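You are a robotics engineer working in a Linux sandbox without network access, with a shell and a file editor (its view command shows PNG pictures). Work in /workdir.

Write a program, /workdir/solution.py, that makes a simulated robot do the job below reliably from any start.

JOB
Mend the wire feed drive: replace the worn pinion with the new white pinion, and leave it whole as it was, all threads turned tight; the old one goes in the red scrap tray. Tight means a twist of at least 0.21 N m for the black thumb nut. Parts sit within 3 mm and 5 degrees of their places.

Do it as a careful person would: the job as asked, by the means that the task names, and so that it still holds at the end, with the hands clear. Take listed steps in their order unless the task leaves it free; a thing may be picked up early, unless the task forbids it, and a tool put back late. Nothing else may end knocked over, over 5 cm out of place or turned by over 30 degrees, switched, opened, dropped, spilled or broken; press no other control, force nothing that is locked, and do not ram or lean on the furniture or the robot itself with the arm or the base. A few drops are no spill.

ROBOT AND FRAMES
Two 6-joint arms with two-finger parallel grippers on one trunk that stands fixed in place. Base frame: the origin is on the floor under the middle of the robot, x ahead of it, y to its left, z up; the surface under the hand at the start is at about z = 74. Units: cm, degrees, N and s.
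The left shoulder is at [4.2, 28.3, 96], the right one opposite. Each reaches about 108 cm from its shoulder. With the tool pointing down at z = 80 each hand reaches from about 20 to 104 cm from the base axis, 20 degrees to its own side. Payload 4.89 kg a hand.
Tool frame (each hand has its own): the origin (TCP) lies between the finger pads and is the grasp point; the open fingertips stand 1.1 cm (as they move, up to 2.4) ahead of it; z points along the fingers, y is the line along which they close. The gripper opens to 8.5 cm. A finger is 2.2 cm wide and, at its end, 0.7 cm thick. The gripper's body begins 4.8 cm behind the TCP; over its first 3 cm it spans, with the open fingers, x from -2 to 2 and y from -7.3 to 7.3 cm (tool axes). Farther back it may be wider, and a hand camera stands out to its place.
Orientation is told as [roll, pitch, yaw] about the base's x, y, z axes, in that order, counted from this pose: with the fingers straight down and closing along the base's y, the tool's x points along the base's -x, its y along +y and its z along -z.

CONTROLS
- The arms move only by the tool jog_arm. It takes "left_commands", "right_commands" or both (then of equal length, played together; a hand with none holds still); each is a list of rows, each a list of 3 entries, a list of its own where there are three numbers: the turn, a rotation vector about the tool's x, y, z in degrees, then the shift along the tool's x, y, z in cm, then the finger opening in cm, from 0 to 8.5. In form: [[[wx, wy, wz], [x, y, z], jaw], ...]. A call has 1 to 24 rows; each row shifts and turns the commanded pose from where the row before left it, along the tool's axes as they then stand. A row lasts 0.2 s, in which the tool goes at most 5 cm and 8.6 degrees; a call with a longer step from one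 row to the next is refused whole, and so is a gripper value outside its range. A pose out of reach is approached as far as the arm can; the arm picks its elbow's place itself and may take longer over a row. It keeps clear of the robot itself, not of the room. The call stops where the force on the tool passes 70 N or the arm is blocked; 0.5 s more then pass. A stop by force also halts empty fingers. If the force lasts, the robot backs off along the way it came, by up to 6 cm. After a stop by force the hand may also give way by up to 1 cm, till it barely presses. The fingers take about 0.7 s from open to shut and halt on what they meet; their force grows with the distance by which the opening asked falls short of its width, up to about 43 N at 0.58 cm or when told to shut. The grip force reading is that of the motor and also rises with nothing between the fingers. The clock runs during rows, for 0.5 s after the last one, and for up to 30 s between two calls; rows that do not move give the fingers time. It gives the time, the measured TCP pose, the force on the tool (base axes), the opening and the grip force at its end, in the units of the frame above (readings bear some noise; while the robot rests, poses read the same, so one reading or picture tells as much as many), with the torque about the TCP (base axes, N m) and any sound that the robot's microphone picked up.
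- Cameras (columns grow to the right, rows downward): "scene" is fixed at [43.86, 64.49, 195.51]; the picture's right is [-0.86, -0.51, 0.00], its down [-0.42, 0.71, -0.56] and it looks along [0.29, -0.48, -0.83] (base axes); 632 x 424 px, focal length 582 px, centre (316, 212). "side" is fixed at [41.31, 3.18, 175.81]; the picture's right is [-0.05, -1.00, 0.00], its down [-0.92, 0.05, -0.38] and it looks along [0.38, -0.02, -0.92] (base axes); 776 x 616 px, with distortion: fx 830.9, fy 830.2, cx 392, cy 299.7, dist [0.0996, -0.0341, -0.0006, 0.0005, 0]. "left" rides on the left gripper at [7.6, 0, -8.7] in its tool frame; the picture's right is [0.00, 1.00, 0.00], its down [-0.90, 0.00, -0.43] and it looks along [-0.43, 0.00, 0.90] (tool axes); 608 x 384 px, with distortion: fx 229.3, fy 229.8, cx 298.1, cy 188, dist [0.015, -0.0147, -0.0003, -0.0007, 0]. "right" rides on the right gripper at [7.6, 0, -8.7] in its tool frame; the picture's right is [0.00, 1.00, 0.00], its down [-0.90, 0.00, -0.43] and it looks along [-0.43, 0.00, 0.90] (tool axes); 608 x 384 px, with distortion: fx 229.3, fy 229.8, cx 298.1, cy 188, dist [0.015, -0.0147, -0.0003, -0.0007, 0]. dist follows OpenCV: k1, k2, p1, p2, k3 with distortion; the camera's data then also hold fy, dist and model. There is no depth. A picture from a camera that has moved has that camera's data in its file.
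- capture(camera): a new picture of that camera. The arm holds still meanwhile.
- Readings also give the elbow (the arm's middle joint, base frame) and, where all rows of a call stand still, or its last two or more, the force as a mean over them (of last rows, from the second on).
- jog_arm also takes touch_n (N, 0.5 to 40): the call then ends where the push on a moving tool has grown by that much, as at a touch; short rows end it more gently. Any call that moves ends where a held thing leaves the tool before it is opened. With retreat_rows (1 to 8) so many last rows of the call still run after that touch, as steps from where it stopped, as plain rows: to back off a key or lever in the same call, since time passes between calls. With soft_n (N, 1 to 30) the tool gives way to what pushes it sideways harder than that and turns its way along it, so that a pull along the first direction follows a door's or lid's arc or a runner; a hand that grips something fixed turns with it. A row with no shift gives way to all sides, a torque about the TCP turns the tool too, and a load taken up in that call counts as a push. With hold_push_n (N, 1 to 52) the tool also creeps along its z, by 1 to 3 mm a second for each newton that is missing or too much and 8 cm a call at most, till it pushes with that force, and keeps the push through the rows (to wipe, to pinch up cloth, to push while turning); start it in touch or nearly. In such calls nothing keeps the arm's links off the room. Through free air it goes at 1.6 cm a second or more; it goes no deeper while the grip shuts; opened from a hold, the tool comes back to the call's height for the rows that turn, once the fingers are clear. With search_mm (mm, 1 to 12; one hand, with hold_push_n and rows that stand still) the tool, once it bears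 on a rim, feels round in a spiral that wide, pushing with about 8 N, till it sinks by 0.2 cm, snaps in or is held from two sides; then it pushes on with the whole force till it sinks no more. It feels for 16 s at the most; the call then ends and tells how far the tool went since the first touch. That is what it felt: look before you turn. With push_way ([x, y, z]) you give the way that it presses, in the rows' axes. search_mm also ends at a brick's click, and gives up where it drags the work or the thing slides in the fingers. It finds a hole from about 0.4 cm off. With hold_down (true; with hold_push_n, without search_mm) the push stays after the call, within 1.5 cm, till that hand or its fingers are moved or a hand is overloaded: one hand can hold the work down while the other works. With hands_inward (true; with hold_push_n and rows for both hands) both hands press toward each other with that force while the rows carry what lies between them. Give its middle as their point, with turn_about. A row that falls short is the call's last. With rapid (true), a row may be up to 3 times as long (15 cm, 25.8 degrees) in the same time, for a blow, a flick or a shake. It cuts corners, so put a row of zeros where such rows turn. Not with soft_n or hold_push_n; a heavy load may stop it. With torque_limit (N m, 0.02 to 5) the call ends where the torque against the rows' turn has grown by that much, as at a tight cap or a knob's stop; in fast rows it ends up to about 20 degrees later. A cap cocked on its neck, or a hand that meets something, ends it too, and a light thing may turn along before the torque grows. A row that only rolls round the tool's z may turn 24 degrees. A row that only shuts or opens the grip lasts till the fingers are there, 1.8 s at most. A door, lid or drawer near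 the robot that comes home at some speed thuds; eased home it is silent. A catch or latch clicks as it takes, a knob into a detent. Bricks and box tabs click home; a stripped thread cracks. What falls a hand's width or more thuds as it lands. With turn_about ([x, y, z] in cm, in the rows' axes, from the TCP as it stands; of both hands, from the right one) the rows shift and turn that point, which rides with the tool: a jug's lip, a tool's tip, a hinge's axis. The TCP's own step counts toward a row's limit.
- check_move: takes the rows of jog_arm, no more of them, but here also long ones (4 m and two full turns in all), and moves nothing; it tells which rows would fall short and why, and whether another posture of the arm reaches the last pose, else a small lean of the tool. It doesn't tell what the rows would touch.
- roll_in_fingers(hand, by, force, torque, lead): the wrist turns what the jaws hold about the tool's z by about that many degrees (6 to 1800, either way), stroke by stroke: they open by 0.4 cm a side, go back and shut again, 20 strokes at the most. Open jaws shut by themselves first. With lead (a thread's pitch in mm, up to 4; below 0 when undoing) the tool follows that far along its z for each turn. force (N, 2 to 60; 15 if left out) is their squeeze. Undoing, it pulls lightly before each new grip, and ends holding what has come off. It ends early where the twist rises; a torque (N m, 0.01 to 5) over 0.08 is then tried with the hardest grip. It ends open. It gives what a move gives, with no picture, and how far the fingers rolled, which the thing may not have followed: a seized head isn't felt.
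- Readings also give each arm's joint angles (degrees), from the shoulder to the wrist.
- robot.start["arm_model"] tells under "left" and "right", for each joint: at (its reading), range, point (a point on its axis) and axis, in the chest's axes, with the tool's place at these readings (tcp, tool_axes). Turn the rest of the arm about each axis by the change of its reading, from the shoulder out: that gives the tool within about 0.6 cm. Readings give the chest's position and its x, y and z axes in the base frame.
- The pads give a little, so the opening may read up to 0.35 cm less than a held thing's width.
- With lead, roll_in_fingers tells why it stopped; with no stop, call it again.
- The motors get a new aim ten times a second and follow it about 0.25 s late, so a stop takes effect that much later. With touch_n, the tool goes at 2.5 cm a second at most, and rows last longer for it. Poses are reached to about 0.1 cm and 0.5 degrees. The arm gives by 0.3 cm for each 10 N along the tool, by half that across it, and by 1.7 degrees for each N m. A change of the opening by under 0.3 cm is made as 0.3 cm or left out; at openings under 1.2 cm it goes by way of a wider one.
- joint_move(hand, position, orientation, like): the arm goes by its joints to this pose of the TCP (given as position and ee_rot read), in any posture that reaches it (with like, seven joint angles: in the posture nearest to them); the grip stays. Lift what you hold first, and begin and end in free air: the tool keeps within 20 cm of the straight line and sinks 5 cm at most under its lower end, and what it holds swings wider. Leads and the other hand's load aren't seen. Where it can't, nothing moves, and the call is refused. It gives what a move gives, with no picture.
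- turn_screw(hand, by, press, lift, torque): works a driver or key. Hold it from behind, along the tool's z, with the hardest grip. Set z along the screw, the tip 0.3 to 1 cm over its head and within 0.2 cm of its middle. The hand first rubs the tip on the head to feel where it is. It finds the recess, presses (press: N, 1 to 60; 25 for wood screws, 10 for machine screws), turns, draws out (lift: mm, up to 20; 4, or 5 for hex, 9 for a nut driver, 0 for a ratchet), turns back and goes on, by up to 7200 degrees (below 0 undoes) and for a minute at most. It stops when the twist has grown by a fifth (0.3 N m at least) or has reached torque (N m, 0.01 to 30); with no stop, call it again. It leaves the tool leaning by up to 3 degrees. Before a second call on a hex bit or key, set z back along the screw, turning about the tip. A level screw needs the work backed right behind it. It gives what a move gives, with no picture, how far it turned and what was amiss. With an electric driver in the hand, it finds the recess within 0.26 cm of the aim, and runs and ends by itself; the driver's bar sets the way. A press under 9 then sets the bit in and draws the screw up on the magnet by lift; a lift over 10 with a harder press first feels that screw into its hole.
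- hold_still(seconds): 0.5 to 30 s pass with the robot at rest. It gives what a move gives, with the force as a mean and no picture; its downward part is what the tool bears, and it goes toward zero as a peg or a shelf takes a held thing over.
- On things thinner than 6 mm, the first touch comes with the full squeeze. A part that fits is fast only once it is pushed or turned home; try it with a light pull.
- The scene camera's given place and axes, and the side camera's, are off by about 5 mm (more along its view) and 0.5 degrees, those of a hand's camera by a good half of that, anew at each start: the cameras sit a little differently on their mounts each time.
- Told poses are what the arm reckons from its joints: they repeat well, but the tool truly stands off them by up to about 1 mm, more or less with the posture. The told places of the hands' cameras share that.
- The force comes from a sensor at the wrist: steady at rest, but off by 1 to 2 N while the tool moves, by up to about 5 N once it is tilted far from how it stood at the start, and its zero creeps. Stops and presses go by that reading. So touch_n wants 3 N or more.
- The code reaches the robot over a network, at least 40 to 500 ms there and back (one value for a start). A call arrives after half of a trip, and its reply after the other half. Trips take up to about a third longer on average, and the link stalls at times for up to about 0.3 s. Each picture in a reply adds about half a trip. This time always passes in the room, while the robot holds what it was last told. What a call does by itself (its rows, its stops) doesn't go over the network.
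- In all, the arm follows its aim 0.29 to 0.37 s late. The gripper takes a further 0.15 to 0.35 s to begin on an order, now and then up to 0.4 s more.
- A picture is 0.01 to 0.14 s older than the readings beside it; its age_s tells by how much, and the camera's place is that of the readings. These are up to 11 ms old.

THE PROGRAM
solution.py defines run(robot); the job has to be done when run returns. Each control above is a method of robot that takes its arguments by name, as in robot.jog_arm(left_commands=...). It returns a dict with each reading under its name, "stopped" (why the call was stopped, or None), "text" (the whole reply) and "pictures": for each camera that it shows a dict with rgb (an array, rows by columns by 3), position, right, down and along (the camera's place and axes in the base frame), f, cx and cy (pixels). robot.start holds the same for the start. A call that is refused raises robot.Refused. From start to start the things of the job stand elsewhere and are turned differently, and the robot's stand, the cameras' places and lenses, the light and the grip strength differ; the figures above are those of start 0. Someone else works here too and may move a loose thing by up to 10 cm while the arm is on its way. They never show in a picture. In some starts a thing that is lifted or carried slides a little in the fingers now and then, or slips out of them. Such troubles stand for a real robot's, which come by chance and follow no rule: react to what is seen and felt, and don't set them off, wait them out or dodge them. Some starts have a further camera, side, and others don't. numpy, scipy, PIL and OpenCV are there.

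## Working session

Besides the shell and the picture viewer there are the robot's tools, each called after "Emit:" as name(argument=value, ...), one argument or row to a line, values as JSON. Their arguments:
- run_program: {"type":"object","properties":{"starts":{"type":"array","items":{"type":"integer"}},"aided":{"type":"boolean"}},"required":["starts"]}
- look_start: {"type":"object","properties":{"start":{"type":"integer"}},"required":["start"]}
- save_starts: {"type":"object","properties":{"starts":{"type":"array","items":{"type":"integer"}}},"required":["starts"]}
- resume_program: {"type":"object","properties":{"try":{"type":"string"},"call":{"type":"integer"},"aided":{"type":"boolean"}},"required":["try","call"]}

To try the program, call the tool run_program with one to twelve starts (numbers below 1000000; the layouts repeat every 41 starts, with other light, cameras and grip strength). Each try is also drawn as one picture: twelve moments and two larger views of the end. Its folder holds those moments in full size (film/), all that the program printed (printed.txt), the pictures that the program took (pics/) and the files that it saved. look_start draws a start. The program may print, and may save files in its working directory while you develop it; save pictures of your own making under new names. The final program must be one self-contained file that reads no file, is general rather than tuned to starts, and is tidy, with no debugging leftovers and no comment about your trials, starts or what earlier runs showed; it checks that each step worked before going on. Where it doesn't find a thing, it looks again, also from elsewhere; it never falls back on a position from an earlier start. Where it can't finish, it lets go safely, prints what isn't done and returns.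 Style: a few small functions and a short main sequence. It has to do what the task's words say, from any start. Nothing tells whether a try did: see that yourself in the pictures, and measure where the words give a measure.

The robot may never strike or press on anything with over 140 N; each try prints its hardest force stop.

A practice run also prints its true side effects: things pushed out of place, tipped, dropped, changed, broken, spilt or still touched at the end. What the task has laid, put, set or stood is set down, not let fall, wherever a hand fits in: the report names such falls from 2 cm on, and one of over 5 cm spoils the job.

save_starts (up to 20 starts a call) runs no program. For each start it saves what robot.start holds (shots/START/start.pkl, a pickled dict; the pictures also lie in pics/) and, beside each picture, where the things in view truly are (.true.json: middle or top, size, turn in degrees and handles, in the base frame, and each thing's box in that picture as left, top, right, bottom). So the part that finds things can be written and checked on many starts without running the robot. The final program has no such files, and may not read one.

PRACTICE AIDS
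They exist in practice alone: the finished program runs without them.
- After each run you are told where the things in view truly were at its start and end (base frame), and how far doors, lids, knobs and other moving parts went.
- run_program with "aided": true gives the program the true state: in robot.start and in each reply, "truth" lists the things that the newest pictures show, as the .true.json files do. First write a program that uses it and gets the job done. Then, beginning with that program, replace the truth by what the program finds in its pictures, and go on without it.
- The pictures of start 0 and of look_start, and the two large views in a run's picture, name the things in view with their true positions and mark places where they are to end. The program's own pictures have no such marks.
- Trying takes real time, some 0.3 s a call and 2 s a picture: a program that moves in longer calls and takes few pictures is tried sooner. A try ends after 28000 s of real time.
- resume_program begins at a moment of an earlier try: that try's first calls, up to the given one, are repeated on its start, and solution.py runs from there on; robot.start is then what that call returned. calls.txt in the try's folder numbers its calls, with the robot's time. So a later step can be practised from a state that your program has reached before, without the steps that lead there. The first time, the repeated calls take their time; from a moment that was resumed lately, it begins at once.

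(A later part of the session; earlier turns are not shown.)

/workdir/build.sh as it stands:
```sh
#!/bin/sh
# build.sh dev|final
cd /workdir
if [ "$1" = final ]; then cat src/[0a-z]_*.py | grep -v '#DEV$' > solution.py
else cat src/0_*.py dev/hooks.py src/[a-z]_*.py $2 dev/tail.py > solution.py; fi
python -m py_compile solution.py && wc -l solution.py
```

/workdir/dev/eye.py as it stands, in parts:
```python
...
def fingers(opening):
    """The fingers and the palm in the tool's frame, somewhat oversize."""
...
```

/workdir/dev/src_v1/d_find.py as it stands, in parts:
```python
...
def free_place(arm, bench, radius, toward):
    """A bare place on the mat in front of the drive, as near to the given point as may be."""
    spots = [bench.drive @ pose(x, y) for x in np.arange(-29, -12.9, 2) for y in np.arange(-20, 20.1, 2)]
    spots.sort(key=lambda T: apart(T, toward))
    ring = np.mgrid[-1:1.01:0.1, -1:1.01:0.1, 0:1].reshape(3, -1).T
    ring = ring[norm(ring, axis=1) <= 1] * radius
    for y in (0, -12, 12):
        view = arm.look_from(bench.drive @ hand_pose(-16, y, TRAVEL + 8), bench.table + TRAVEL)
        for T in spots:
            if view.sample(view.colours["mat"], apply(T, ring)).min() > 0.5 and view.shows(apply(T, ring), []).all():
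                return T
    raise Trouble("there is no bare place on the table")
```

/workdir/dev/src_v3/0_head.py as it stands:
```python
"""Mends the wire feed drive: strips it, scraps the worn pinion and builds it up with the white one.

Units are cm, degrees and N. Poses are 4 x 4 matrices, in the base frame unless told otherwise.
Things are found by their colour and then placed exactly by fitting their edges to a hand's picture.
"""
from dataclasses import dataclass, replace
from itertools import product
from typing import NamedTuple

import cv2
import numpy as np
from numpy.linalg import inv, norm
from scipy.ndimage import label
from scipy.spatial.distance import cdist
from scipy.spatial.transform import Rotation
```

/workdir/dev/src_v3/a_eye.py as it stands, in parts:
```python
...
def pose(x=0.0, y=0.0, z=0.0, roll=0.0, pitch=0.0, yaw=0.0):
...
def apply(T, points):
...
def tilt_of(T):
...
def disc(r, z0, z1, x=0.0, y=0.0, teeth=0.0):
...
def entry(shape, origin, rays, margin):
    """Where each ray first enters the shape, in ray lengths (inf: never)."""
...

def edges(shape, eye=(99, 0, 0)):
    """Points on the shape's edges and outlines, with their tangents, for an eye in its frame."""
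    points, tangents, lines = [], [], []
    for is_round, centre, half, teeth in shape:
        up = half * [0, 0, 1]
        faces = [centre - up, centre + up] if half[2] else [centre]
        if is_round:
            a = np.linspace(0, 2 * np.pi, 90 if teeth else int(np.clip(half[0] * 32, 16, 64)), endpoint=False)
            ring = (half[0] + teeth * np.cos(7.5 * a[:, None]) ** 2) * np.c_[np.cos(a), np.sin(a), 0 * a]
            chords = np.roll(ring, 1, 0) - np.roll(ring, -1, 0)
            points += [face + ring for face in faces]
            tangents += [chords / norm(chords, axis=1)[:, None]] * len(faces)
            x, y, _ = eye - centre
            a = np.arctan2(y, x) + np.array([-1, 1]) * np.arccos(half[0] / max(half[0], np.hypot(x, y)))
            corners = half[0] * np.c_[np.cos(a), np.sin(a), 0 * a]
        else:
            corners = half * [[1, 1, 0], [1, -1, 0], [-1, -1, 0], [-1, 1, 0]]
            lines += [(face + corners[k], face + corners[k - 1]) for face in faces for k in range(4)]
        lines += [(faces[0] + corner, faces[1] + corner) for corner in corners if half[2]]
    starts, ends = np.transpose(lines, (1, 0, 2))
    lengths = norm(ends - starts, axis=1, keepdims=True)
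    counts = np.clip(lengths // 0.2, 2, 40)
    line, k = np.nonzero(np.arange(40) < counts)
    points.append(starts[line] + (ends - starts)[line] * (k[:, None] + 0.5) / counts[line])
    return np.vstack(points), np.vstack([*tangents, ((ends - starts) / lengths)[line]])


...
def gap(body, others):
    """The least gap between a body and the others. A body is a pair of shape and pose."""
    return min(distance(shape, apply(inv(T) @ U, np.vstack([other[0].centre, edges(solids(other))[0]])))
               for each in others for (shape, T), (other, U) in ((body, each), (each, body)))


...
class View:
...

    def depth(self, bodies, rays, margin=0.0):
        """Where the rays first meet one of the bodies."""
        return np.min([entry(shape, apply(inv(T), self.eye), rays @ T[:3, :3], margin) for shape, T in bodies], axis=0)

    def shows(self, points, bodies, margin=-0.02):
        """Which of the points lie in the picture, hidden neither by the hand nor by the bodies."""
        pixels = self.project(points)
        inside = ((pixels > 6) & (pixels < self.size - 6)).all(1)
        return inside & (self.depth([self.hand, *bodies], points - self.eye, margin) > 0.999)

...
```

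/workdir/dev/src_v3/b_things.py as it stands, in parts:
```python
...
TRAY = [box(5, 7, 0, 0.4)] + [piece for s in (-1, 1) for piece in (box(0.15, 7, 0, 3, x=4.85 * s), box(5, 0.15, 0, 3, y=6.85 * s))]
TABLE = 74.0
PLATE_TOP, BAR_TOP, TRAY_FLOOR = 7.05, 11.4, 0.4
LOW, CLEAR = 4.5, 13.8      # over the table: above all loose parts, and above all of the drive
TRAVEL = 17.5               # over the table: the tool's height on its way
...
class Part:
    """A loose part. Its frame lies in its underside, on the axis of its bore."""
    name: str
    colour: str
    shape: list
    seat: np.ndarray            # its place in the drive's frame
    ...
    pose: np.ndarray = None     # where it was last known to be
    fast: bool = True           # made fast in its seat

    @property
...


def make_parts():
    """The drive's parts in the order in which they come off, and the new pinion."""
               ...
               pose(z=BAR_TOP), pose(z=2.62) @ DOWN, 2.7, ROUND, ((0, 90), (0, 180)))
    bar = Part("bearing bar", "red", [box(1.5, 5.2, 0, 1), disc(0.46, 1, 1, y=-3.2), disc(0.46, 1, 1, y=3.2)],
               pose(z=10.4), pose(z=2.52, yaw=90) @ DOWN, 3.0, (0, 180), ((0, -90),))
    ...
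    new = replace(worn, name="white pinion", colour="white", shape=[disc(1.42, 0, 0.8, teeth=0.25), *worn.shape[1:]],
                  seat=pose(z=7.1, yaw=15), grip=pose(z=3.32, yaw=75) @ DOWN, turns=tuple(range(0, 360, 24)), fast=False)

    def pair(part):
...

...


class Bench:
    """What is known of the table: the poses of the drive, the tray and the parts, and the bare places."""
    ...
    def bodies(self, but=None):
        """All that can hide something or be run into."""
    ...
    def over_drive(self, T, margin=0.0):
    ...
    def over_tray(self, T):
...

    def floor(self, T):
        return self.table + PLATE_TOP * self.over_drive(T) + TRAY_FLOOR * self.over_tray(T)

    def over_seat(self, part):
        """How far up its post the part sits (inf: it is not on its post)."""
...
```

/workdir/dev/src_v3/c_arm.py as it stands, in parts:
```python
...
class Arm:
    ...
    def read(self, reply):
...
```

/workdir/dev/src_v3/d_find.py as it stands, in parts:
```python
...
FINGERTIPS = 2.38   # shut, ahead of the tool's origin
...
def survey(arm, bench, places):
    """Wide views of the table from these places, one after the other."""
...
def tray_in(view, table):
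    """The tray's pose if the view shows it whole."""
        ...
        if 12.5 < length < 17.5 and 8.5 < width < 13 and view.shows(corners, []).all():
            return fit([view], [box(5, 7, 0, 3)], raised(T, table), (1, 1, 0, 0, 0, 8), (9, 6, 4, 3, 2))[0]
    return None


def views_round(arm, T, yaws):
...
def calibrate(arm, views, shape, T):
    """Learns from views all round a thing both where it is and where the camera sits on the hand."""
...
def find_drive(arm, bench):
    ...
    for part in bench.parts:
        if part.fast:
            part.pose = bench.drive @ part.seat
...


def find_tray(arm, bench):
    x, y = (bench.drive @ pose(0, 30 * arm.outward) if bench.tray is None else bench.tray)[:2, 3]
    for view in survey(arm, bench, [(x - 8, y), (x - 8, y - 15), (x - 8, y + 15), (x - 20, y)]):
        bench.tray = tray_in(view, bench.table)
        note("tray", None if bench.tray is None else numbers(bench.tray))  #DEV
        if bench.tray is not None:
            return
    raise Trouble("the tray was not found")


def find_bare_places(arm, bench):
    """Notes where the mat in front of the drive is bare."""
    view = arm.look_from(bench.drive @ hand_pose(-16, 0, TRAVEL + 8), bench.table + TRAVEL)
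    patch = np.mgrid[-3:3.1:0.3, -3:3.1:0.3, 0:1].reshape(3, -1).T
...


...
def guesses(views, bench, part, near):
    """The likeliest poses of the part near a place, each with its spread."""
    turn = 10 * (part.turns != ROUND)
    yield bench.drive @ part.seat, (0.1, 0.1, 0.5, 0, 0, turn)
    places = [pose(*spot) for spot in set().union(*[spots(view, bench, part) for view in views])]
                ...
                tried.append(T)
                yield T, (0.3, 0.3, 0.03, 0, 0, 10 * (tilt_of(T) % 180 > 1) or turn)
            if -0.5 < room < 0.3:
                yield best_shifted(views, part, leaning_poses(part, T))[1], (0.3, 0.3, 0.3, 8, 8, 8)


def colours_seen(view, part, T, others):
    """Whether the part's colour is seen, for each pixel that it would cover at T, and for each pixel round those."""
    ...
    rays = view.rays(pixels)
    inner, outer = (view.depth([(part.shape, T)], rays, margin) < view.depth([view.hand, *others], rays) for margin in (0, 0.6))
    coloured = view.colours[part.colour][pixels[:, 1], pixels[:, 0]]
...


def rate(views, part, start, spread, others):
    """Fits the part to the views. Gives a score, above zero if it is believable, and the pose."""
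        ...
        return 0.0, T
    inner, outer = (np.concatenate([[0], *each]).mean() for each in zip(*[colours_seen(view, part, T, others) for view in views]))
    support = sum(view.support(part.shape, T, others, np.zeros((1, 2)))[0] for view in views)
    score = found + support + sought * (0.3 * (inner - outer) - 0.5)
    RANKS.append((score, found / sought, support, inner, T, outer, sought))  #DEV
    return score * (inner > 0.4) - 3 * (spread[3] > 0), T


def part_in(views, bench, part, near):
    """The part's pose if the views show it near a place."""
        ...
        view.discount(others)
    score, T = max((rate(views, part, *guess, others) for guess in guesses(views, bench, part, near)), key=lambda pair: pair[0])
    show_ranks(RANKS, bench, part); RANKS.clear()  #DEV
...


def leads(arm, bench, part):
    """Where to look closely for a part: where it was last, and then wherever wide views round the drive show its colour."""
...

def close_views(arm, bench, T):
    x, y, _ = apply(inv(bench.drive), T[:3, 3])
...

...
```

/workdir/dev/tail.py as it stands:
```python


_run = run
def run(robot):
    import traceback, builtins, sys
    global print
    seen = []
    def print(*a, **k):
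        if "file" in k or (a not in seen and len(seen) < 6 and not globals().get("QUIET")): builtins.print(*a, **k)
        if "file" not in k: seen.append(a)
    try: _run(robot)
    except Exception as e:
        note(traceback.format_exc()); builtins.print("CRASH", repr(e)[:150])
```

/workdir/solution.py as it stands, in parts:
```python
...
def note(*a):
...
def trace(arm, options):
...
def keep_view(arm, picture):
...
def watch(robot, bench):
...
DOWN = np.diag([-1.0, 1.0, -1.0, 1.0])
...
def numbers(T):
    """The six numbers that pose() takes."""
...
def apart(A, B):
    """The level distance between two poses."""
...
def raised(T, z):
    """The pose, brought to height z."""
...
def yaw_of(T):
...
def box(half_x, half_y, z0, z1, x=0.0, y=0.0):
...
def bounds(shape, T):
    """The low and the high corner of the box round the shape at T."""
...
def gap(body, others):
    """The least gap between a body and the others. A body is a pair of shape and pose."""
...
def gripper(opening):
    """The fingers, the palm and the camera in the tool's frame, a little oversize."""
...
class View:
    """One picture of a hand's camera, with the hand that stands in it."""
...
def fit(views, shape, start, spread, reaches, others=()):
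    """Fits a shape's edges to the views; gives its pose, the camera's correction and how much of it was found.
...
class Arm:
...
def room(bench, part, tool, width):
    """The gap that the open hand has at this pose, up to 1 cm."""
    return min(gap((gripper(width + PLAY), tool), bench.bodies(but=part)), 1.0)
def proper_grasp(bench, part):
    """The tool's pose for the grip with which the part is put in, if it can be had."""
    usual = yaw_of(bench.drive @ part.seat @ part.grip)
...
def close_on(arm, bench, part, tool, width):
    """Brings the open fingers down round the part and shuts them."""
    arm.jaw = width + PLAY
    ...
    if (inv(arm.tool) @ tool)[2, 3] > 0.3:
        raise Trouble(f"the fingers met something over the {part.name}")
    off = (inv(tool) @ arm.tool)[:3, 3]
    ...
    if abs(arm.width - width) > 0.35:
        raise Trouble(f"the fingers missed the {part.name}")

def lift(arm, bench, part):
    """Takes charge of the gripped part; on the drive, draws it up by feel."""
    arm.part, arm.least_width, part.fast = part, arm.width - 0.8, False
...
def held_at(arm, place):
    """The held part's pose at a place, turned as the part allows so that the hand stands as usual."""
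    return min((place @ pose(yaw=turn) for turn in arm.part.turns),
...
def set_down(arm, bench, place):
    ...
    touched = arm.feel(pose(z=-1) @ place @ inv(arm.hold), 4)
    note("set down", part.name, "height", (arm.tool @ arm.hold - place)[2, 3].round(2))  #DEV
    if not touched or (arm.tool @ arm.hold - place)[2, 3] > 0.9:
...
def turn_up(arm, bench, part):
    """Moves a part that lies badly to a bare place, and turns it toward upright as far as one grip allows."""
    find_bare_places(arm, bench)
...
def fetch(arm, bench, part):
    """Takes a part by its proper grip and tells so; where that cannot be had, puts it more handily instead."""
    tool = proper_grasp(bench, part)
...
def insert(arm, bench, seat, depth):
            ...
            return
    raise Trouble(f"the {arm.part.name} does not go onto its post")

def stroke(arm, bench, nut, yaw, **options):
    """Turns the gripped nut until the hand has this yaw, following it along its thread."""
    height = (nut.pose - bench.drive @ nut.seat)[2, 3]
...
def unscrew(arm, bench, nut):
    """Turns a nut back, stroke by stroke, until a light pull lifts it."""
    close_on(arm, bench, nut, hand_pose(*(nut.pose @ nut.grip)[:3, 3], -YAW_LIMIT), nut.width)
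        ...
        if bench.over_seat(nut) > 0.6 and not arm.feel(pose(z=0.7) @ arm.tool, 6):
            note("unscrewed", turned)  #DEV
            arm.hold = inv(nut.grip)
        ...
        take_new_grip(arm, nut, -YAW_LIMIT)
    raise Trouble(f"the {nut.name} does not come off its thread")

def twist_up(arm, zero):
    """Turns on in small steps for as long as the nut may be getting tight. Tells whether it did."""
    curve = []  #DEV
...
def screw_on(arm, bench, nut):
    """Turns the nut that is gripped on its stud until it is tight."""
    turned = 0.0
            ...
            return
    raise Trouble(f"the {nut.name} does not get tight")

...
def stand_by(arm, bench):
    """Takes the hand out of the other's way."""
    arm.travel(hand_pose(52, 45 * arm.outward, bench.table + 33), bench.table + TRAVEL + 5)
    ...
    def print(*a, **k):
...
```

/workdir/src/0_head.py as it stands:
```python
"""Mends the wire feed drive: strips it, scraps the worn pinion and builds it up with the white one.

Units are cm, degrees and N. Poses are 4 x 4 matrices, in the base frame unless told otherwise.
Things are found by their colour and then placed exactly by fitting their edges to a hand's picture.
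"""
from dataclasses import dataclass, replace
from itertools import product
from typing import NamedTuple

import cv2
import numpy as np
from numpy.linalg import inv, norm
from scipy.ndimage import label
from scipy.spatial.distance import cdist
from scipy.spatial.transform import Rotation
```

```bash
cd /workdir && python - <<'E'
import re
def sub(f, a, b):
    s=open(f).read(); assert s.count(a)==1,(f,a,s.count(a)); open(f,'w').write(s.replace(a,b))
A='src/a_eye.py'
sub(A,'''def edges(shape, eye=(99, 0, 0)):''','''def depth(bodies, eye, rays, margin=0.0):
    """Where rays from the eye first meet one of the bodies. A body is a pair of shape and pose."""
    return np.min([entry(shape, apply(inv(T), eye), rays @ T[:3, :3], margin) for shape, T in bodies], axis=0)


def tops(bodies, points, margin=0.0):
    """The height of the highest body over or under each point (-inf: there is none)."""
    eye = points[0] + [0, 0, 1e4]
    return eye[2] + (points - eye)[:, 2] * depth(bodies, eye, points - eye, margin)


def edges(shape, eye=(99, 0, 0)):''')
sub(A,'''    """The least gap between a body and the others. A body is a pair of shape and pose."""''','''    """The least gap between a body and the others."""''')
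sub(A,'''    def depth(self, bodies, rays, margin=0.0):
        """Where the rays first meet one of the bodies."""
        return np.min([entry(shape, apply(inv(T), self.eye), rays @ T[:3, :3], margin) for shape, T in bodies], axis=0)

''','')
sub(A,'''(self.depth([self.hand, *bodies], points - self.eye, margin) > 0.999)''','''(depth([self.hand, *bodies], self.eye, points - self.eye, margin) > 0.999)''')
sub('src/0_head.py','from dataclasses import dataclass, replace','from dataclasses import dataclass, replace')
B='src/b_things.py'
sub(B,'''    fast: bool = True           # made fast in its seat
''','''    settled: bool = True        # in its place as it should be
    misses: tuple = ()          # the tool's poses in the tries that failed since it was last lifted
''')
sub(B,'fast=False)','settled=False)')
sub(B,'''    def floor(self, T):
        return self.table + PLATE_TOP * self.over_drive(T) + TRAY_FLOOR * self.over_tray(T)

''','')
D='src/d_find.py'
sub(D,'''    inner, outer = (view.depth([(part.shape, T)], rays, margin) < view.depth([view.hand, *others], rays) for margin in (0, 0.6))''',
'''    rest = depth([view.hand, *others], view.eye, rays)
    inner, outer = (depth([(part.shape, T)], view.eye, rays, margin) < rest for margin in (0, 0.6))''')
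sub(D,'''    """The likeliest poses of the part near a place, each with its spread."""''','''    """The likeliest poses of the part near a place, each with its spread and the trust that it deserves."""''')
sub(D,'''(0.1, 0.1, 0.5, 0, 0, turn)''','''(0.1, 0.1, 0.5, 0, 0, turn), 1.3''')
sub(D,'''10 * (tilt_of(T) % 180 > 1) or turn)''','''10 * (tilt_of(T) % 180 > 1) or turn), 1.0''')
sub(D,'''(0.3, 0.3, 0.3, 8, 8, 8)''','''(0.3, 0.3, 0.3, 8, 8, 8), 0.85''')
sub(D,'''def rate(views, part, start, spread, others):''','''def rate(views, part, others, start, spread, trust):''')
sub(D,'''    inner, outer = (np.concatenate([[0], *each]).mean() for each in zip(*[colours_seen(view, part, T, others) for view in views]))
    support = sum(view.support(part.shape, T, others, np.zeros((1, 2)))[0] for view in views)
    score = found + support + sought * (0.3 * (inner - outer) - 0.5)
    RANKS.append((score, found / sought, support, inner, T, outer, sought))  #DEV
    return score * (inner > 0.4) - 3 * (spread[3] > 0), T''','''    inner, outer = (np.concatenate([[0], *each]) for each in zip(*[colours_seen(view, part, T, others) for view in views]))
    support = sum(view.support(part.shape, T, others, np.zeros((1, 2)))[0] for view in views)
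    score = found + support - 0.5 * sought + 0.6 * np.sqrt(len(inner)) * (inner.mean() - outer.mean())
    RANKS.append((score * trust, found / sought, support, inner.mean(), T, outer.mean(), sought))  #DEV
    return score * trust * (inner.mean() > 0.4), T''')
sub(D,'rate(views, part, *guess, others)','rate(views, part, others, *guess)')
E
cp dev/last.pkl dev/last_before.pkl; (cd dev && time python bench1.py 'pair' 2>&1 | grep -v Warn | tail -40)
```

```text
18 42 40 worn pinion pair t 0 WRONG | R s47/133 f0.53 u20 c0.93-0.06 t0 e0.30 | W s67/112 f0.74 u29 c0.99-0.10 t2 e0.50
40 43 40 worn pinion pair t 0 WRONG | R s39/131 f0.54 u16 c0.91-0.21 t0 e0.24 | W s79/139 f0.73 u36 c0.97-0.06 t1 e1.01
209 28 207 right feed roller pair t 90 ok | R s137/200 f0.74 u65 c0.66-0.00 t90 e0.16 | W s118/238 f0.61 u62 c0.69-0.00 t90 e5.75
213 28 353 white pinion pair t 0 WRONG | R - | W s14/78 f0.50 u13 c0.80-0.63 t114 e11.33
263 28 507 white pinion pair t 0 none | R - | W s-20/45 f0.35 u-9 c0.86-0.87 t0 e85.76
316 3 114 right feed roller pair t 0 none | R - | W -
388 9 96 right feed roller pair t 0 none | R - | W -
Counter({('ok', True): 206, ('WRONG', True): 3, ('none', True): 3}) time mean 2.8 max 16.4
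real	5m6.120s
user	10m1.490s
sys	0m0.945s
```

```bash
cd /workdir && cat > src/c_arm.py <<'E'
# ------------------------------------------------------------------- the arm

class Trouble(Exception):
    """A step went wrong; a fresh look and another try may mend it."""


class OutOfReach(Trouble):
    """This hand cannot see or take a part; the other one may."""


def hand_pose(x, y, z, yaw=0.0, pitch=0.0):
    return pose(x, y, z, 0, pitch, yaw) @ DOWN


def between(A, B, length, angle=8):
    """The tool's poses on its way from A to B, no further apart than this length and angle."""
    a, b = numbers(A @ DOWN), numbers(B @ DOWN)
    count = max(norm((b - a)[:3]) / length, norm((b - a)[3:]) / angle, 1)
    return [pose(*each) @ DOWN for each in np.linspace(a, b, int(np.ceil(count)) + 1)]


class Arm:
    def __init__(self, robot, side):
        self.robot, self.side, self.outward = robot, side, 1 if side == "left" else -1
        self.other = None
        self.correction = np.eye(4)     # from the camera's told place to its true one
        self.part = self.hold = None    # what the fingers carry, and its pose in the tool's frame
        self.least_width = 0.0          # below which they have lost it
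        self.sounds = []
        self.read(robot.start)
        self.jaw = self.width

    def read(self, reply):
        self.tool = pose(*reply[f"{self.side}_position"], *reply[f"{self.side}_ee_rot"]) @ DOWN
        self.width = reply[f"{self.side}_grip_width"]
        self.twist = reply[f"{self.side}_wrist_torque"][2]
        self.stopped = reply.get("stopped") or ""
        self.sounds.append(reply.get("heard") or "")
        self.reply = reply  #DEV

    def steps(self, goals, length, angle=8):
        """The steps that lead by way of these poses, each a pose in the tool's frame."""
        way = [self.tool]
        for goal in goals:
            way += between(way[-1], goal, length, angle)[1:]
        return [inv(A) @ B for A, B in zip(way, way[1:])]

    def commands(self, steps):
        turns = Rotation.from_matrix([step[:3, :3] for step in steps]).as_rotvec(degrees=True)
        jaw = float(min(self.jaw, 8.5))
        return {f"{self.side}_commands": [[turn.tolist(), step[:3, 3].tolist(), jaw] for turn, step in zip(turns, steps)]}

    def reaches(self, goal):
        text = self.robot.check_move(**self.commands(self.steps([goal], 30, 60)))["text"]
        if "fall short" in text: note("unreachable", numbers(goal @ DOWN), text[:150])  #DEV
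        return "fall short" not in text

    def play(self, steps, **options):
        """Plays steps and tells whether they were stopped."""
        for first in range(0, len(steps), 24):
            try:
                self.read(self.robot.jog_arm(**self.commands(steps[first:first + 24]), **options))
            except self.robot.Refused as refusal:
                raise Trouble(f"a move was refused: {refusal}")
            trace(self, options)  #DEV
            if self.part and (self.width < self.least_width or "left the tool" in self.stopped):
                raise Trouble(f"the {self.forget_part().name} slipped from the fingers")
            if self.stopped:
                return True
        return False

    def forget_part(self):
        part, self.part = self.part, None
        part.pose = self.tool @ self.hold
        return part

    def move(self, *goals, within=0.4):
        """Goes through free air by way of the given poses, and eases into the last."""
        for way in (goals, goals[-1:]):
            *steps, last = self.steps(way, 2.5 if self.part else 4.0)
            most = pose(*0.6 * numbers(last))
            if self.play([*steps, most, inv(most) @ last, np.eye(4)]):
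                break
            if norm((self.tool - goals[-1])[:3, 3]) < within:
                return
        raise Trouble(f"the {self.side} hand did not get to {goals[-1][:3, 3].round()}")

    def feel(self, goal, force):
        """Goes slowly toward a pose until it meets that force. Tells whether it did."""
        return self.play(self.steps([goal], 0.3), touch_n=force)

    def spin(self, degrees, sink=0.0, per_row=24.0, **options):
        """Rolls clockwise as seen from above while it sinks. Gives the degrees rolled."""
        rows, before = max(1, int(np.ceil(abs(degrees) / per_row))), yaw_of(self.tool)
        self.play([pose(z=sink / rows, yaw=degrees / rows)] * rows, **options)
        return before - yaw_of(self.tool)

    def grip(self, opening):
        self.jaw = opening
        self.play([np.eye(4)])

    def travel(self, goal, z, within=0.4):
        """Rises to height z, goes over the goal and sinks to it."""
        z = max(z, goal[2, 3])
        rise = [raised(self.tool, z)] if self.tool[2, 3] < z - 0.3 else []
        self.move(*rise, *([raised(goal, z)] if goal[2, 3] < z else []), goal, within=within)

    def look_from(self, goal, z):
        self.jaw = 8.5
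        self.travel(goal, z, within=np.inf)
        picture = self.robot.capture(camera=self.side)["pictures"][self.side]
        keep_view(self, picture)  #DEV
        return View(picture, self.tool, self.width, self.correction)


E
python - <<'E'
def sub(f, a, b):
    s=open(f).read(); assert s.count(a)==1,(f,a,s.count(a)); open(f,'w').write(s.replace(a,b))
D='/workdir/src/d_find.py'
sub(D,'''        if part.fast:''','''        if part.settled:''')
s=open(D).read()
a=s.index('def find_tray'); b=s.index('def find_bare_places')
s=s[:a]+'''def find_tray(arm, bench):
    """Finds the tray. The first time, the hand also learns from it where its camera sits."""
    x, y = (bench.drive @ pose(0, 30 * arm.outward) if bench.tray is None else bench.tray)[:2, 3]
    for view in survey(arm, bench, [(x - 8, y), (x - 8, y - 15), (x - 8, y + 15), (x - 20, y)]):
        T = tray_in(view, bench.table)
        note("tray", None if T is None else numbers(T))  #DEV
        if T is not None:
            bench.tray = calibrate(arm, views_round(arm, T, (-120, -40, 40, 120)), TRAY_BOX, T) if bench.tray is None else T
            return True
    raise Trouble("the tray was not found")


'''+s[b:]
a=s.index('def close_views')
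s=s[:a]+'''def close_views(arm, bench, part, T):
    """Views from both sides of a place, low where there is room; after a miss, from elsewhere than before."""
    x, y, _ = apply(inv(bench.drive), T[:3, 3])
    stands = [bench.drive @ hand_pose(min(x, 8) - 3 * (len(part.misses) % 3), y + side, 10) for side in (5, -5)]
    if any(bench.over_drive(T, 9) or not arm.reaches(T) for T in stands):
        stands = [raised(T, bench.table + TRAVEL) for T in stands]
    return [arm.look_from(stands[0], bench.table + TRAVEL), arm.look_from(stands[1], stands[1][2, 3])]


def find(arm, bench, part):
    """Finds where a part is and how it lies."""
    looked = []
    for lead in leads(arm, bench, part):
        if all(apart(lead, T) > 5 for T in looked):
            looked.append(lead)
            T = part_in(close_views(arm, bench, part, lead), bench, part, lead)
            if T is not None and apart(T, lead) > 4:
                T = part_in(close_views(arm, bench, part, T), bench, part, T)
            if T is not None:
                note("found", part.name, numbers(inv(bench.drive) @ T), "tilt", round(tilt_of(T)))  #DEV
                part.pose = T
                return
    part.misses += (arm.tool,)
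    raise OutOfReach(f"the {arm.side} hand did not find the {part.name}")


'''
s=s.replace('fit([view], [box(5, 7, 0, 3)], raised','fit([view], TRAY_BOX, raised')
open(D,'w').write(s)
sub('/workdir/src/b_things.py','TABLE = 74.0','TRAY_BOX = [box(5, 7, 0, 3)]\nTABLE = 74.0')
E
cat > src/e_act.py <<'E'
# ------------------------------------------------------------------ handling

YAW_LIMIT = 135
PLAY = 1.1                      # by which the fingers are wider than a part as they come
LEAD, THREAD = 0.125, 2200      # of the nuts: cm a turn, and degrees from first thread to tight
TIGHT = 0.30                    # N m
WOBBLE = [(0, 0), (0.16, 0), (-0.16, 0), (0, 0.16), (0, -0.16), (0.3, 0), (-0.3, 0)]


def room(bench, part, tool, width):
    """The gap that the open hand has at this pose, up to 1 cm."""
    return min(gap((gripper(width + PLAY), tool), bench.bodies(but=part)), 1.0)


def times_missed(part, tool):
    return sum(norm(tool - T) < 1.5 for T in part.misses)


def proper_grasp(arm, bench, part):
    """The tool's pose for the grip with which the part is put in, if it can be had."""
    usual = yaw_of(bench.drive @ part.seat @ part.grip)
    tools = sorted((part.pose @ pose(yaw=turn) @ part.grip for turn in part.turns), key=lambda tool: abs(yaw_of(tool) - usual))
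    if bench.over_seat(part) < 1.5:
        return tools[0]
    if tilt_of(part.pose) > 1 or part.pose[2, 3] > bench.table + 0.6:
        return None
    rooms = [(room(bench, part, tool, part.width), tool) for tool in tools
             if abs(yaw_of(tool)) <= YAW_LIMIT and not times_missed(part, tool)]
    return next((tool for free, tool in sorted(rooms, key=lambda pair: -pair[0]) if free > 0.05 and arm.reaches(tool)), None)


def any_grasps(part):
    """Ways to take a part however it lies: the tool's pose, and the width between the fingers."""
    up = part.pose[:3, 2]
    if abs(up[2]) < 0.95:
        yaws = np.degrees(np.arctan2(up[1], up[0])) + np.arange(0, 360, 90)
    else:
        yaws = yaw_of(part.pose) + np.arange(0, 360, 30 if len(part.turns) > 2 else 90)
    centre = apply(part.pose, part.shape[0].centre)
    for yaw, pitch in product(yaws, (-30, -15, 0, 15, 30)):
        heading = pose(*centre, yaw=yaw)
        low, high = bounds(part.shape, inv(heading) @ part.pose)
        lean = np.sin(np.radians(pitch))
        tips = heading @ hand_pose(-1.3 * lean, (low + high)[1] / 2, max(low[2] + 0.2 + 1.1 * abs(lean), -1.0), 0, pitch)
        if (high - low)[1] < 6 and abs(yaw_of(tips)) <= YAW_LIMIT:
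            yield tips @ pose(z=-FINGERTIPS), (high - low)[1]


def shut(arm, part, width, slack=0.35):
    arm.grip(0.0)
    if abs(arm.width - width) > slack:
        raise Trouble(f"the fingers missed the {part.name}")


def close_on(arm, bench, part, tool, width, slack=0.35):
    """Brings the open fingers down round the part and shuts them."""
    part.misses += (tool,)
    arm.jaw = width + PLAY
    top = bench.table + CLEAR if bench.over_drive(tool, 2) else bounds(*part.body)[1][2] + 1
    arm.travel(tool @ pose(z=-max(top + FINGERTIPS - tool[2, 3], 1)), bench.table + TRAVEL)
    arm.feel(tool, 8)
    off = (inv(tool) @ arm.tool)[:3, 3]
    if off[2] < -slack:
        raise Trouble(f"the fingers met something over the {part.name}")
    arm.hold = inv(tool @ pose(off[0], 0, off[2])) @ part.pose
    shut(arm, part, width, slack)


def passing(arm, bench, tool):
    """The tool's pose, brought to the height at which the hand and its load pass over all that is there."""
    points = np.vstack([apply(T, edges(shape)[0]) for shape, T in ((gripper(arm.width), tool), (arm.part.shape, tool @ arm.hold))])
    needed = np.clip(tops(bench.bodies(but=arm.part), points, 1.0), bench.table + LOW, bench.table + CLEAR)
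    return pose(z=(needed - points[:, 2]).max()) @ tool


def lift(arm, bench, part):
    """Takes charge of the gripped part; on the drive, draws it up by feel."""
    force = 30 if bench.over_seat(part) < 1.5 else 10
    arm.part, arm.least_width, part.settled = part, arm.width - 0.8, False
    if bench.over_drive(part.pose, 2) and arm.feel(passing(arm, bench, arm.tool), force):
        raise Trouble(f"the {arm.forget_part().name} does not come off")
    part.misses = ()


def carry(arm, bench, tool):
    """Carries the held part until the tool is over this pose, no higher than the things on the way demand."""
    line = between(arm.tool, tool, 1.2)
    heights = [passing(arm, bench, T)[2, 3] for T in line]
    safe = maximum_filter1d(heights, 3, mode="nearest")
    corners = [k for k in range(len(line)) if k in (0, len(line) - 1) or np.ptp(safe[k - 1:k + 2]) > 0.1]
    arm.move(*[raised(line[k], safe[k]) for k in corners], raised(tool, heights[-1]))


def held_at(arm, place):
    """The held part's pose at a place, turned as the part allows so that the hand stands as usual."""
    usual = yaw_of(arm.part.seat @ arm.part.grip)
    return min((place @ pose(yaw=turn) for turn in arm.part.turns), key=lambda T: abs(yaw_of(T @ inv(arm.hold)) - usual))


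def set_down(arm, bench, tool):
    """Lowers the held part until it stands, which should be with the tool at this pose, and lets go."""
    carry(arm, bench, tool)
    touched = arm.feel(pose(z=-1) @ tool, 4)
    note("set down", arm.part.name, "height", (arm.tool - tool)[2, 3].round(2))  #DEV
    if not touched or (arm.tool - tool)[2, 3] > 1.5:
        bench.places = [T for T in bench.places if apart(T, tool) > 5]
        raise Trouble(f"the {arm.part.name} did not meet the ground where it should")
    arm.forget_part()
    arm.grip(arm.width + PLAY)
    arm.move(arm.tool @ pose(z=-3))


def free_place(arm, bench, part, hold, turned, toward):
    """The tool's pose, turned like the given one, that sets the part on a bare place with room round it."""
    tool = pose(*-(turned @ hold)[:3, 3]) @ turned
    tool = pose(z=-min(bounds(part.shape, tool @ hold)[0][2], bounds(gripper(2), tool)[0][2])) @ tool
    others = bench.bodies(but=part)
    for spacing, place in product((5, 3), sorted(bench.places, key=lambda place: apart(place, toward))):
        T = pose(*place[:3, 3]) @ tool
        if gap((part.shape, T @ hold), others) > spacing and gap((gripper(5), T), others) > 1 and arm.reaches(T):
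            return T
    raise Trouble("there is no bare place on the table")


def park(arm, bench, toward):
    is_proper = tilt_of(arm.part.grip @ arm.hold) < 1
    turned = held_at(arm, bench.drive) @ inv(arm.hold) if is_proper else arm.tool
    set_down(arm, bench, free_place(arm, bench, arm.part, arm.hold, turned, toward))


def turn_up(arm, bench, part):
    """Moves a part that lies badly to a bare place, and turns it toward upright as far as one grip allows."""
    find_bare_places(arm, bench)
    plans = []
    for tool, width in any_grasps(part):
        doubt = 200 * max(0, 0.5 - room(bench, part, tool, width)) + 40 * times_missed(part, tool)
        ends = [hand_pose(0, 0, 0, 90 * arm.outward, pitch) for pitch in range(-30, 61, 15)]
        costs = [tilt_of(end @ inv(tool) @ part.pose) + tilt_of(end @ DOWN) / 20 for end in ends]
        plans.append((min(costs) + doubt + tilt_of(tool @ DOWN) / 10 + width, tool, width, ends[np.argmin(costs)]))
    for cost, tool, width, end in sorted(plans, key=lambda plan: plan[0]):
        if arm.reaches(tool):
            note("turn up", part.name, round(cost), numbers(tool @ DOWN), round(width, 2), numbers(end @ DOWN))  #DEV
            place = free_place(arm, bench, part, inv(tool) @ part.pose, end, part.pose)
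            close_on(arm, bench, part, tool, width, slack=0.3 * width)
            lift(arm, bench, part)
            return set_down(arm, bench, place)
    raise OutOfReach(f"the {arm.side} hand does not reach the {part.name}")


def fetch(arm, bench, part):
    """Takes a part by its proper grip and tells so; where that cannot be had, puts it more handily instead."""
    tool = proper_grasp(arm, bench, part)
    if tool is None:
        turn_up(arm, bench, part)
        return False
    close_on(arm, bench, part, tool, part.width)
    lift(arm, bench, part)
    return True


def insert(arm, bench, slack):
    """Threads the held part onto its post and lowers it to within slack of its seat."""
    tool = held_at(arm, bench.drive @ arm.part.seat) @ inv(arm.hold)
    carry(arm, bench, tool)
    for x, y in WOBBLE:
        if x or y:
            arm.move(pose(z=0.7) @ arm.tool, raised(tool @ pose(x, y), arm.tool[2, 3] + 0.7))
        arm.feel(pose(z=-0.8) @ tool @ pose(x, y), 8)
        note("insert", arm.part.name, (x, y), "height", (arm.tool - tool)[2, 3].round(2), arm.sounds[-1])  #DEV
        if (arm.tool - tool)[2, 3] < slack:
            return
    raise Trouble(f"the {arm.part.name} does not go onto its post")


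def stroke(arm, bench, nut, yaw, **options):
    """Turns the gripped nut until the hand has this yaw, following it along its thread."""
    height = (nut.pose - bench.drive @ nut.seat)[2, 3]
    degrees = yaw_of(arm.tool) - yaw
    sink = np.clip(LEAD * degrees / 360, min(height - 1, 0), max(height, 0))
    turned = arm.spin(degrees, sink, **options)
    nut.pose = pose(z=-sink * turned / degrees) @ nut.pose
    return abs(turned)


def take_new_grip(arm, nut, yaw):
    arm.grip(nut.width + PLAY)
    arm.spin(yaw_of(arm.tool) - yaw, (arm.tool - nut.pose @ nut.grip)[2, 3])
    shut(arm, nut, nut.width)


def unscrew(arm, bench, nut):
    """Turns a nut back, stroke by stroke, until a light pull lifts it."""
    close_on(arm, bench, nut, hand_pose(*(nut.pose @ nut.grip)[:3, 3], -YAW_LIMIT), nut.width)
    nut.settled, turned = False, 0.0
    while turned < 2 * THREAD:
        turned += stroke(arm, bench, nut, YAW_LIMIT)
        if bench.over_seat(nut) > 0.6 and not arm.feel(pose(z=0.7) @ arm.tool, 6):
            note("unscrewed", turned)  #DEV
            arm.hold = inv(nut.grip)
            return lift(arm, bench, nut)
        take_new_grip(arm, nut, -YAW_LIMIT)
    raise Trouble(f"the {nut.name} does not come off its thread")


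def twist_up(arm, zero):
    """Turns on in small steps for as long as the nut may be getting tight. Tells whether it did."""
    curve = []  #DEV
    for step in range(12):
        arm.play([pose(yaw=4), np.eye(4), np.eye(4)])
        curve.append(round(arm.twist - zero, 2)); note("  twist", round(yaw_of(arm.tool)), curve)  #DEV
        if arm.twist - zero > TIGHT:
            return True
        if step > 5 and arm.twist - zero < 0.08:
            break
    return False


def screw_on(arm, bench, nut):
    """Turns the nut that is gripped on its stud until it is tight."""
    turned = 0.0
    while turned < 2 * THREAD:
        arm.grip(nut.width + PLAY)
        zero = arm.twist
        take_new_grip(arm, nut, YAW_LIMIT)
        turned += 20 + stroke(arm, bench, nut, -YAW_LIMIT, per_row=24 if bench.over_seat(nut) > 0.3 else 8, torque_limit=0.2)
        note("stroke", round(turned), arm.stopped[:40], arm.twist, arm.width, arm.tool[2, 3], bench.over_seat(nut))  #DEV
        if arm.stopped and twist_up(arm, zero):
            return
    raise Trouble(f"the {nut.name} does not get tight")


def let_go(arm, bench):
    """Frees the hand and raises it; what it holds is set down first."""
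    for _ in range(3):
        try:
            if arm.part:
                park(arm, bench, arm.tool)
        except Trouble as trouble:
            print(trouble)
    if arm.part:
        arm.forget_part()
    arm.grip(max(arm.width + PLAY, arm.jaw))
    arm.play(arm.steps([raised(arm.tool, max(arm.tool[2, 3], bench.table + TRAVEL))], 2.0))


def stand_by(arm, bench):
    """Takes the hand out of the other's way."""
    aside = hand_pose(48, 54 * arm.outward, bench.table + 33)
    if apart(arm.tool, aside) > 2:
        arm.travel(aside, bench.table + TRAVEL, within=np.inf)


E
cat > src/z_job.py <<'E'
# ------------------------------------------------------------------- the job

TRIES = 12
HANDOVER = pose(60, -4)     # both hands reach the table here


def take_off(arm, bench, part):
    """Takes a part off the drive. Done once it is seen clear of it."""
    if part.misses or not part.settled:
        find(arm, bench, part)
        if not bench.over_drive(part.pose):
            return True
    find_bare_places(arm, bench)
    if part.colour == "black" and bench.over_seat(part) < 1.1:
        unscrew(arm, bench, part)
    elif not fetch(arm, bench, part):
        return False
    park(arm, bench, HANDOVER if part.colour == "brown" else bench.drive @ pose(-20, 4))
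    return False


def put_on(arm, bench, part):
    """Fetches a part and makes it fast. Done once it is seen in its seat."""
    find(arm, bench, part)
    if bench.over_seat(part) < 0.3 and (part.settled or part.colour not in ("black", "blue")):
        return True
    if part.colour == "black" and bench.over_seat(part) < 1.1:
        close_on(arm, bench, part, hand_pose(*(part.pose @ part.grip)[:3, 3], YAW_LIMIT), part.width)
    elif fetch(arm, bench, part):
        arm.sounds.clear()
        insert(arm, bench, {"black": 1.05, "blue": 0.7}.get(part.colour, 0.8))
        if part.colour == "blue":
            arm.feel(pose(z=-3) @ arm.tool, 25)
            part.settled = any("snap" in sound or "click" in sound for sound in arm.sounds)
            note("cap", arm.sounds, (arm.tool @ arm.hold - bench.drive @ part.seat)[2, 3])  #DEV
        part.pose = raised(bench.drive @ part.seat, arm.forget_part().pose[2, 3])
    else:
        return False
    if part.colour == "black":
        screw_on(arm, bench, part)
        part.settled = True
    let_go(arm, bench)
    return False


def scrap(arm, bench, part):
    """Stands a part in the tray. Done once it is seen there."""
    find_tray(arm, bench)
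    find(arm, bench, part)
    if part.settled and bench.over_tray(part.pose):
        return True
    if fetch(arm, bench, part):
        set_down(arm, bench, held_at(arm, bench.tray @ pose(z=TRAY_FLOOR)) @ inv(arm.hold))
        part.settled = True
    return False


def hand_over(arm, bench, part):
    """Brings a part to where both hands reach it."""
    find_bare_places(arm, bench)
    find(arm, bench, part)
    if fetch(arm, bench, part):
        park(arm, bench, HANDOVER)


def attempt(bench, step, arm, *parts):
    """Tries a step once and tells whether its aim is reached."""
    note("==", step.__name__, [t.name for t in parts])  #DEV
    try:
        stand_by(arm.other, bench)
        return step(arm, bench, *parts)
    except Trouble as trouble:
        print(trouble)
        note("TROUBLE", trouble, numbers(inv(bench.drive) @ arm.tool @ DOWN) if bench.drive is not None else "")  #DEV
        let_go(arm, bench)
        if isinstance(trouble, OutOfReach) and step is not hand_over:
            attempt(bench, hand_over, arm.other, *parts)
        return False


def run(robot):
    left, right = Arm(robot, "left"), Arm(robot, "right")
    left.other, right.other = right, left
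    old, new = make_parts()
    *kept, worn = old
    bench = Bench([*old, new])
    watch(robot, bench)  #DEV
    steps = [(find_drive, left), (find_tray, right), *[(take_off, left, part) for part in old],
             *[(put_on, left, part) for part in [new, *reversed(kept)]], (scrap, right, worn)]
    while steps and any(attempt(bench, *steps[0]) for _ in range(TRIES)):
        steps.pop(0)
    for step, _, *parts in steps:
        print("not done:", step.__name__.replace("_", " "), *[part.name for part in parts])
    for arm in (left, right):
        stand_by(arm, bench)
    note("END", len(steps))  #DEV
E
sed -i 's/from scipy.ndimage import label/from scipy.ndimage import label, maximum_filter1d/' src/0_head.py
./build.sh dev && python -m pyflakes solution.py 2>&1 | head
```

```text
1156 solution.py
python3.13: No module named pyflakes
```

```bash
cd /workdir && python - <<'E'
def sub(f, a, b):
    s=open(f).read(); assert s.count(a)==1,(f,a,s.count(a)); open(f,'w').write(s.replace(a,b))
sub('src/c_arm.py','''def hand_pose(x, y, z, yaw=0.0, pitch=0.0):
    return pose(x, y, z, 0, pitch, yaw) @ DOWN''','''def hand_pose(x, y, z, yaw=0.0, pitch=0.0, roll=0.0):
    return pose(x, y, z, roll, pitch, yaw) @ DOWN''')
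sub('src/c_arm.py','''        """Rises to height z, goes over the goal and sinks to it."""
        z = max(z, goal[2, 3])
''','''        """Goes to a pose, and on the way keeps at height z or over it."""
''')
sub('src/e_act.py','''    plans = []
    for tool, width in any_grasps(part):
        doubt = 200 * max(0, 0.5 - room(bench, part, tool, width)) + 40 * times_missed(part, tool)
        ends = [hand_pose(0, 0, 0, 90 * arm.outward, pitch) for pitch in range(-30, 61, 15)]
''','''    leans = [(pitch, 0) for pitch in range(-30, 61, 15)] + [(0, -30), (0, 30)]
    ends, plans = [hand_pose(0, 0, 0, 90 * arm.outward, *lean) for lean in leans], []
    for tool, width in any_grasps(part):
        doubt = 200 * max(0, 0.5 - room(bench, part, tool, width)) + 40 * times_missed(part, tool)
''')
E
./build.sh dev; cat > dev/t14.py <<'E'
from lib import *
import time
old,new=make_parts(); b=Bench([*old,new]); b.drive=pose(77,10,74)
for p in old: p.pose=b.drive@p.seat
class A: pass
for p in old:
    a=A(); a.part=p; a.width=p.width; a.hold=inv(p.grip); a.tool=p.pose@p.grip
    goal=b.drive@pose(-20,4)@p.grip
    t=time.time(); line=between(a.tool,goal,1.2)
    print(p.name, np.array([(passing(a,b,T)@a.hold)[2,3]-74 for T in line]).round(1), round(time.time()-t,2))
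    p.pose=None
E
cd dev && python t14.py
```

```text
1155 solution.py
right thumb nut [13.8 13.8 13.8 12.4 11.9  8.1  8.1  7.7  4.5  4.5  4.5  4.5  4.5  4.5  4.5  4.5  4.5  4.5  4.5  4.5  4.5  4.5] 0.26
left thumb nut [13.8 13.8 13.8 12.4  9.8  8.1  8.1  4.5  4.5  4.5  4.5  4.5  4.5  4.5  4.5  4.5  4.5  4.5  4.5  4.5  4.5] 0.24
bearing bar [12.8 13.8 13.8 11.3 11.  10.   8.9  8.9  7.1  5.4  4.5  4.5  4.5  4.5  4.5  4.5  4.5  4.5  4.5  4.5  4.5] 0.23
right feed roller [13.8 13.8 13.8 12.2  9.   8.1  8.1  8.1  4.5  4.5  4.5  4.5  4.5  4.5  4.5  4.5  4.5  4.5  4.5  4.5] 0.23
left feed roller [13.8 13.8 13.8 11.5  8.8  8.1  8.1  5.8  4.5  4.5  4.5  4.5  4.5  4.5  4.5  4.5  4.5  4.5  4.5] 0.21
wire guide [11.2 11.2 13.1 13.1 13.1 13.1  8.9  8.1  8.1  8.1  4.5  4.5  4.5  4.5  4.5  4.5  4.5  4.5  4.5  4.5  4.5  4.5] 0.19
cap [10.9 10.9 10.9 10.   9.8  8.9  8.9  7.2  4.5  4.5  4.5  4.5  4.5  4.5  4.5  4.5  4.5  4.5  4.5  4.5] 0.16
worn pinion [10.9 10.9 10.9  9.2  8.1  8.1  8.1  6.4  4.5  4.5  4.5  4.5  4.5  4.5  4.5  4.5  4.5  4.5  4.5] 0.15
```

```bash
cd /workdir && python - <<'E'
def sub(f, a, b):
    s=open(f).read(); assert s.count(a)==1,(f,a,s.count(a)); open(f,'w').write(s.replace(a,b))
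sub('src/b_things.py','disc(0.46, 1, 1, y=-3.2), disc(0.46, 1, 1, y=3.2)]','*[disc(0.46, z, z, y=y) for z in (0, 1) for y in (-3.2, 3.2)]]')
E
./build.sh dev; cd dev && python t14.py | grep bar
```

```text
1155 solution.py
bearing bar [13.8 13.8 13.8 11.3 11.  10.   8.9  8.9  7.1  5.4  4.5  4.5  4.5  4.5  4.5  4.5  4.5  4.5  4.5  4.5  4.5] 0.23
```

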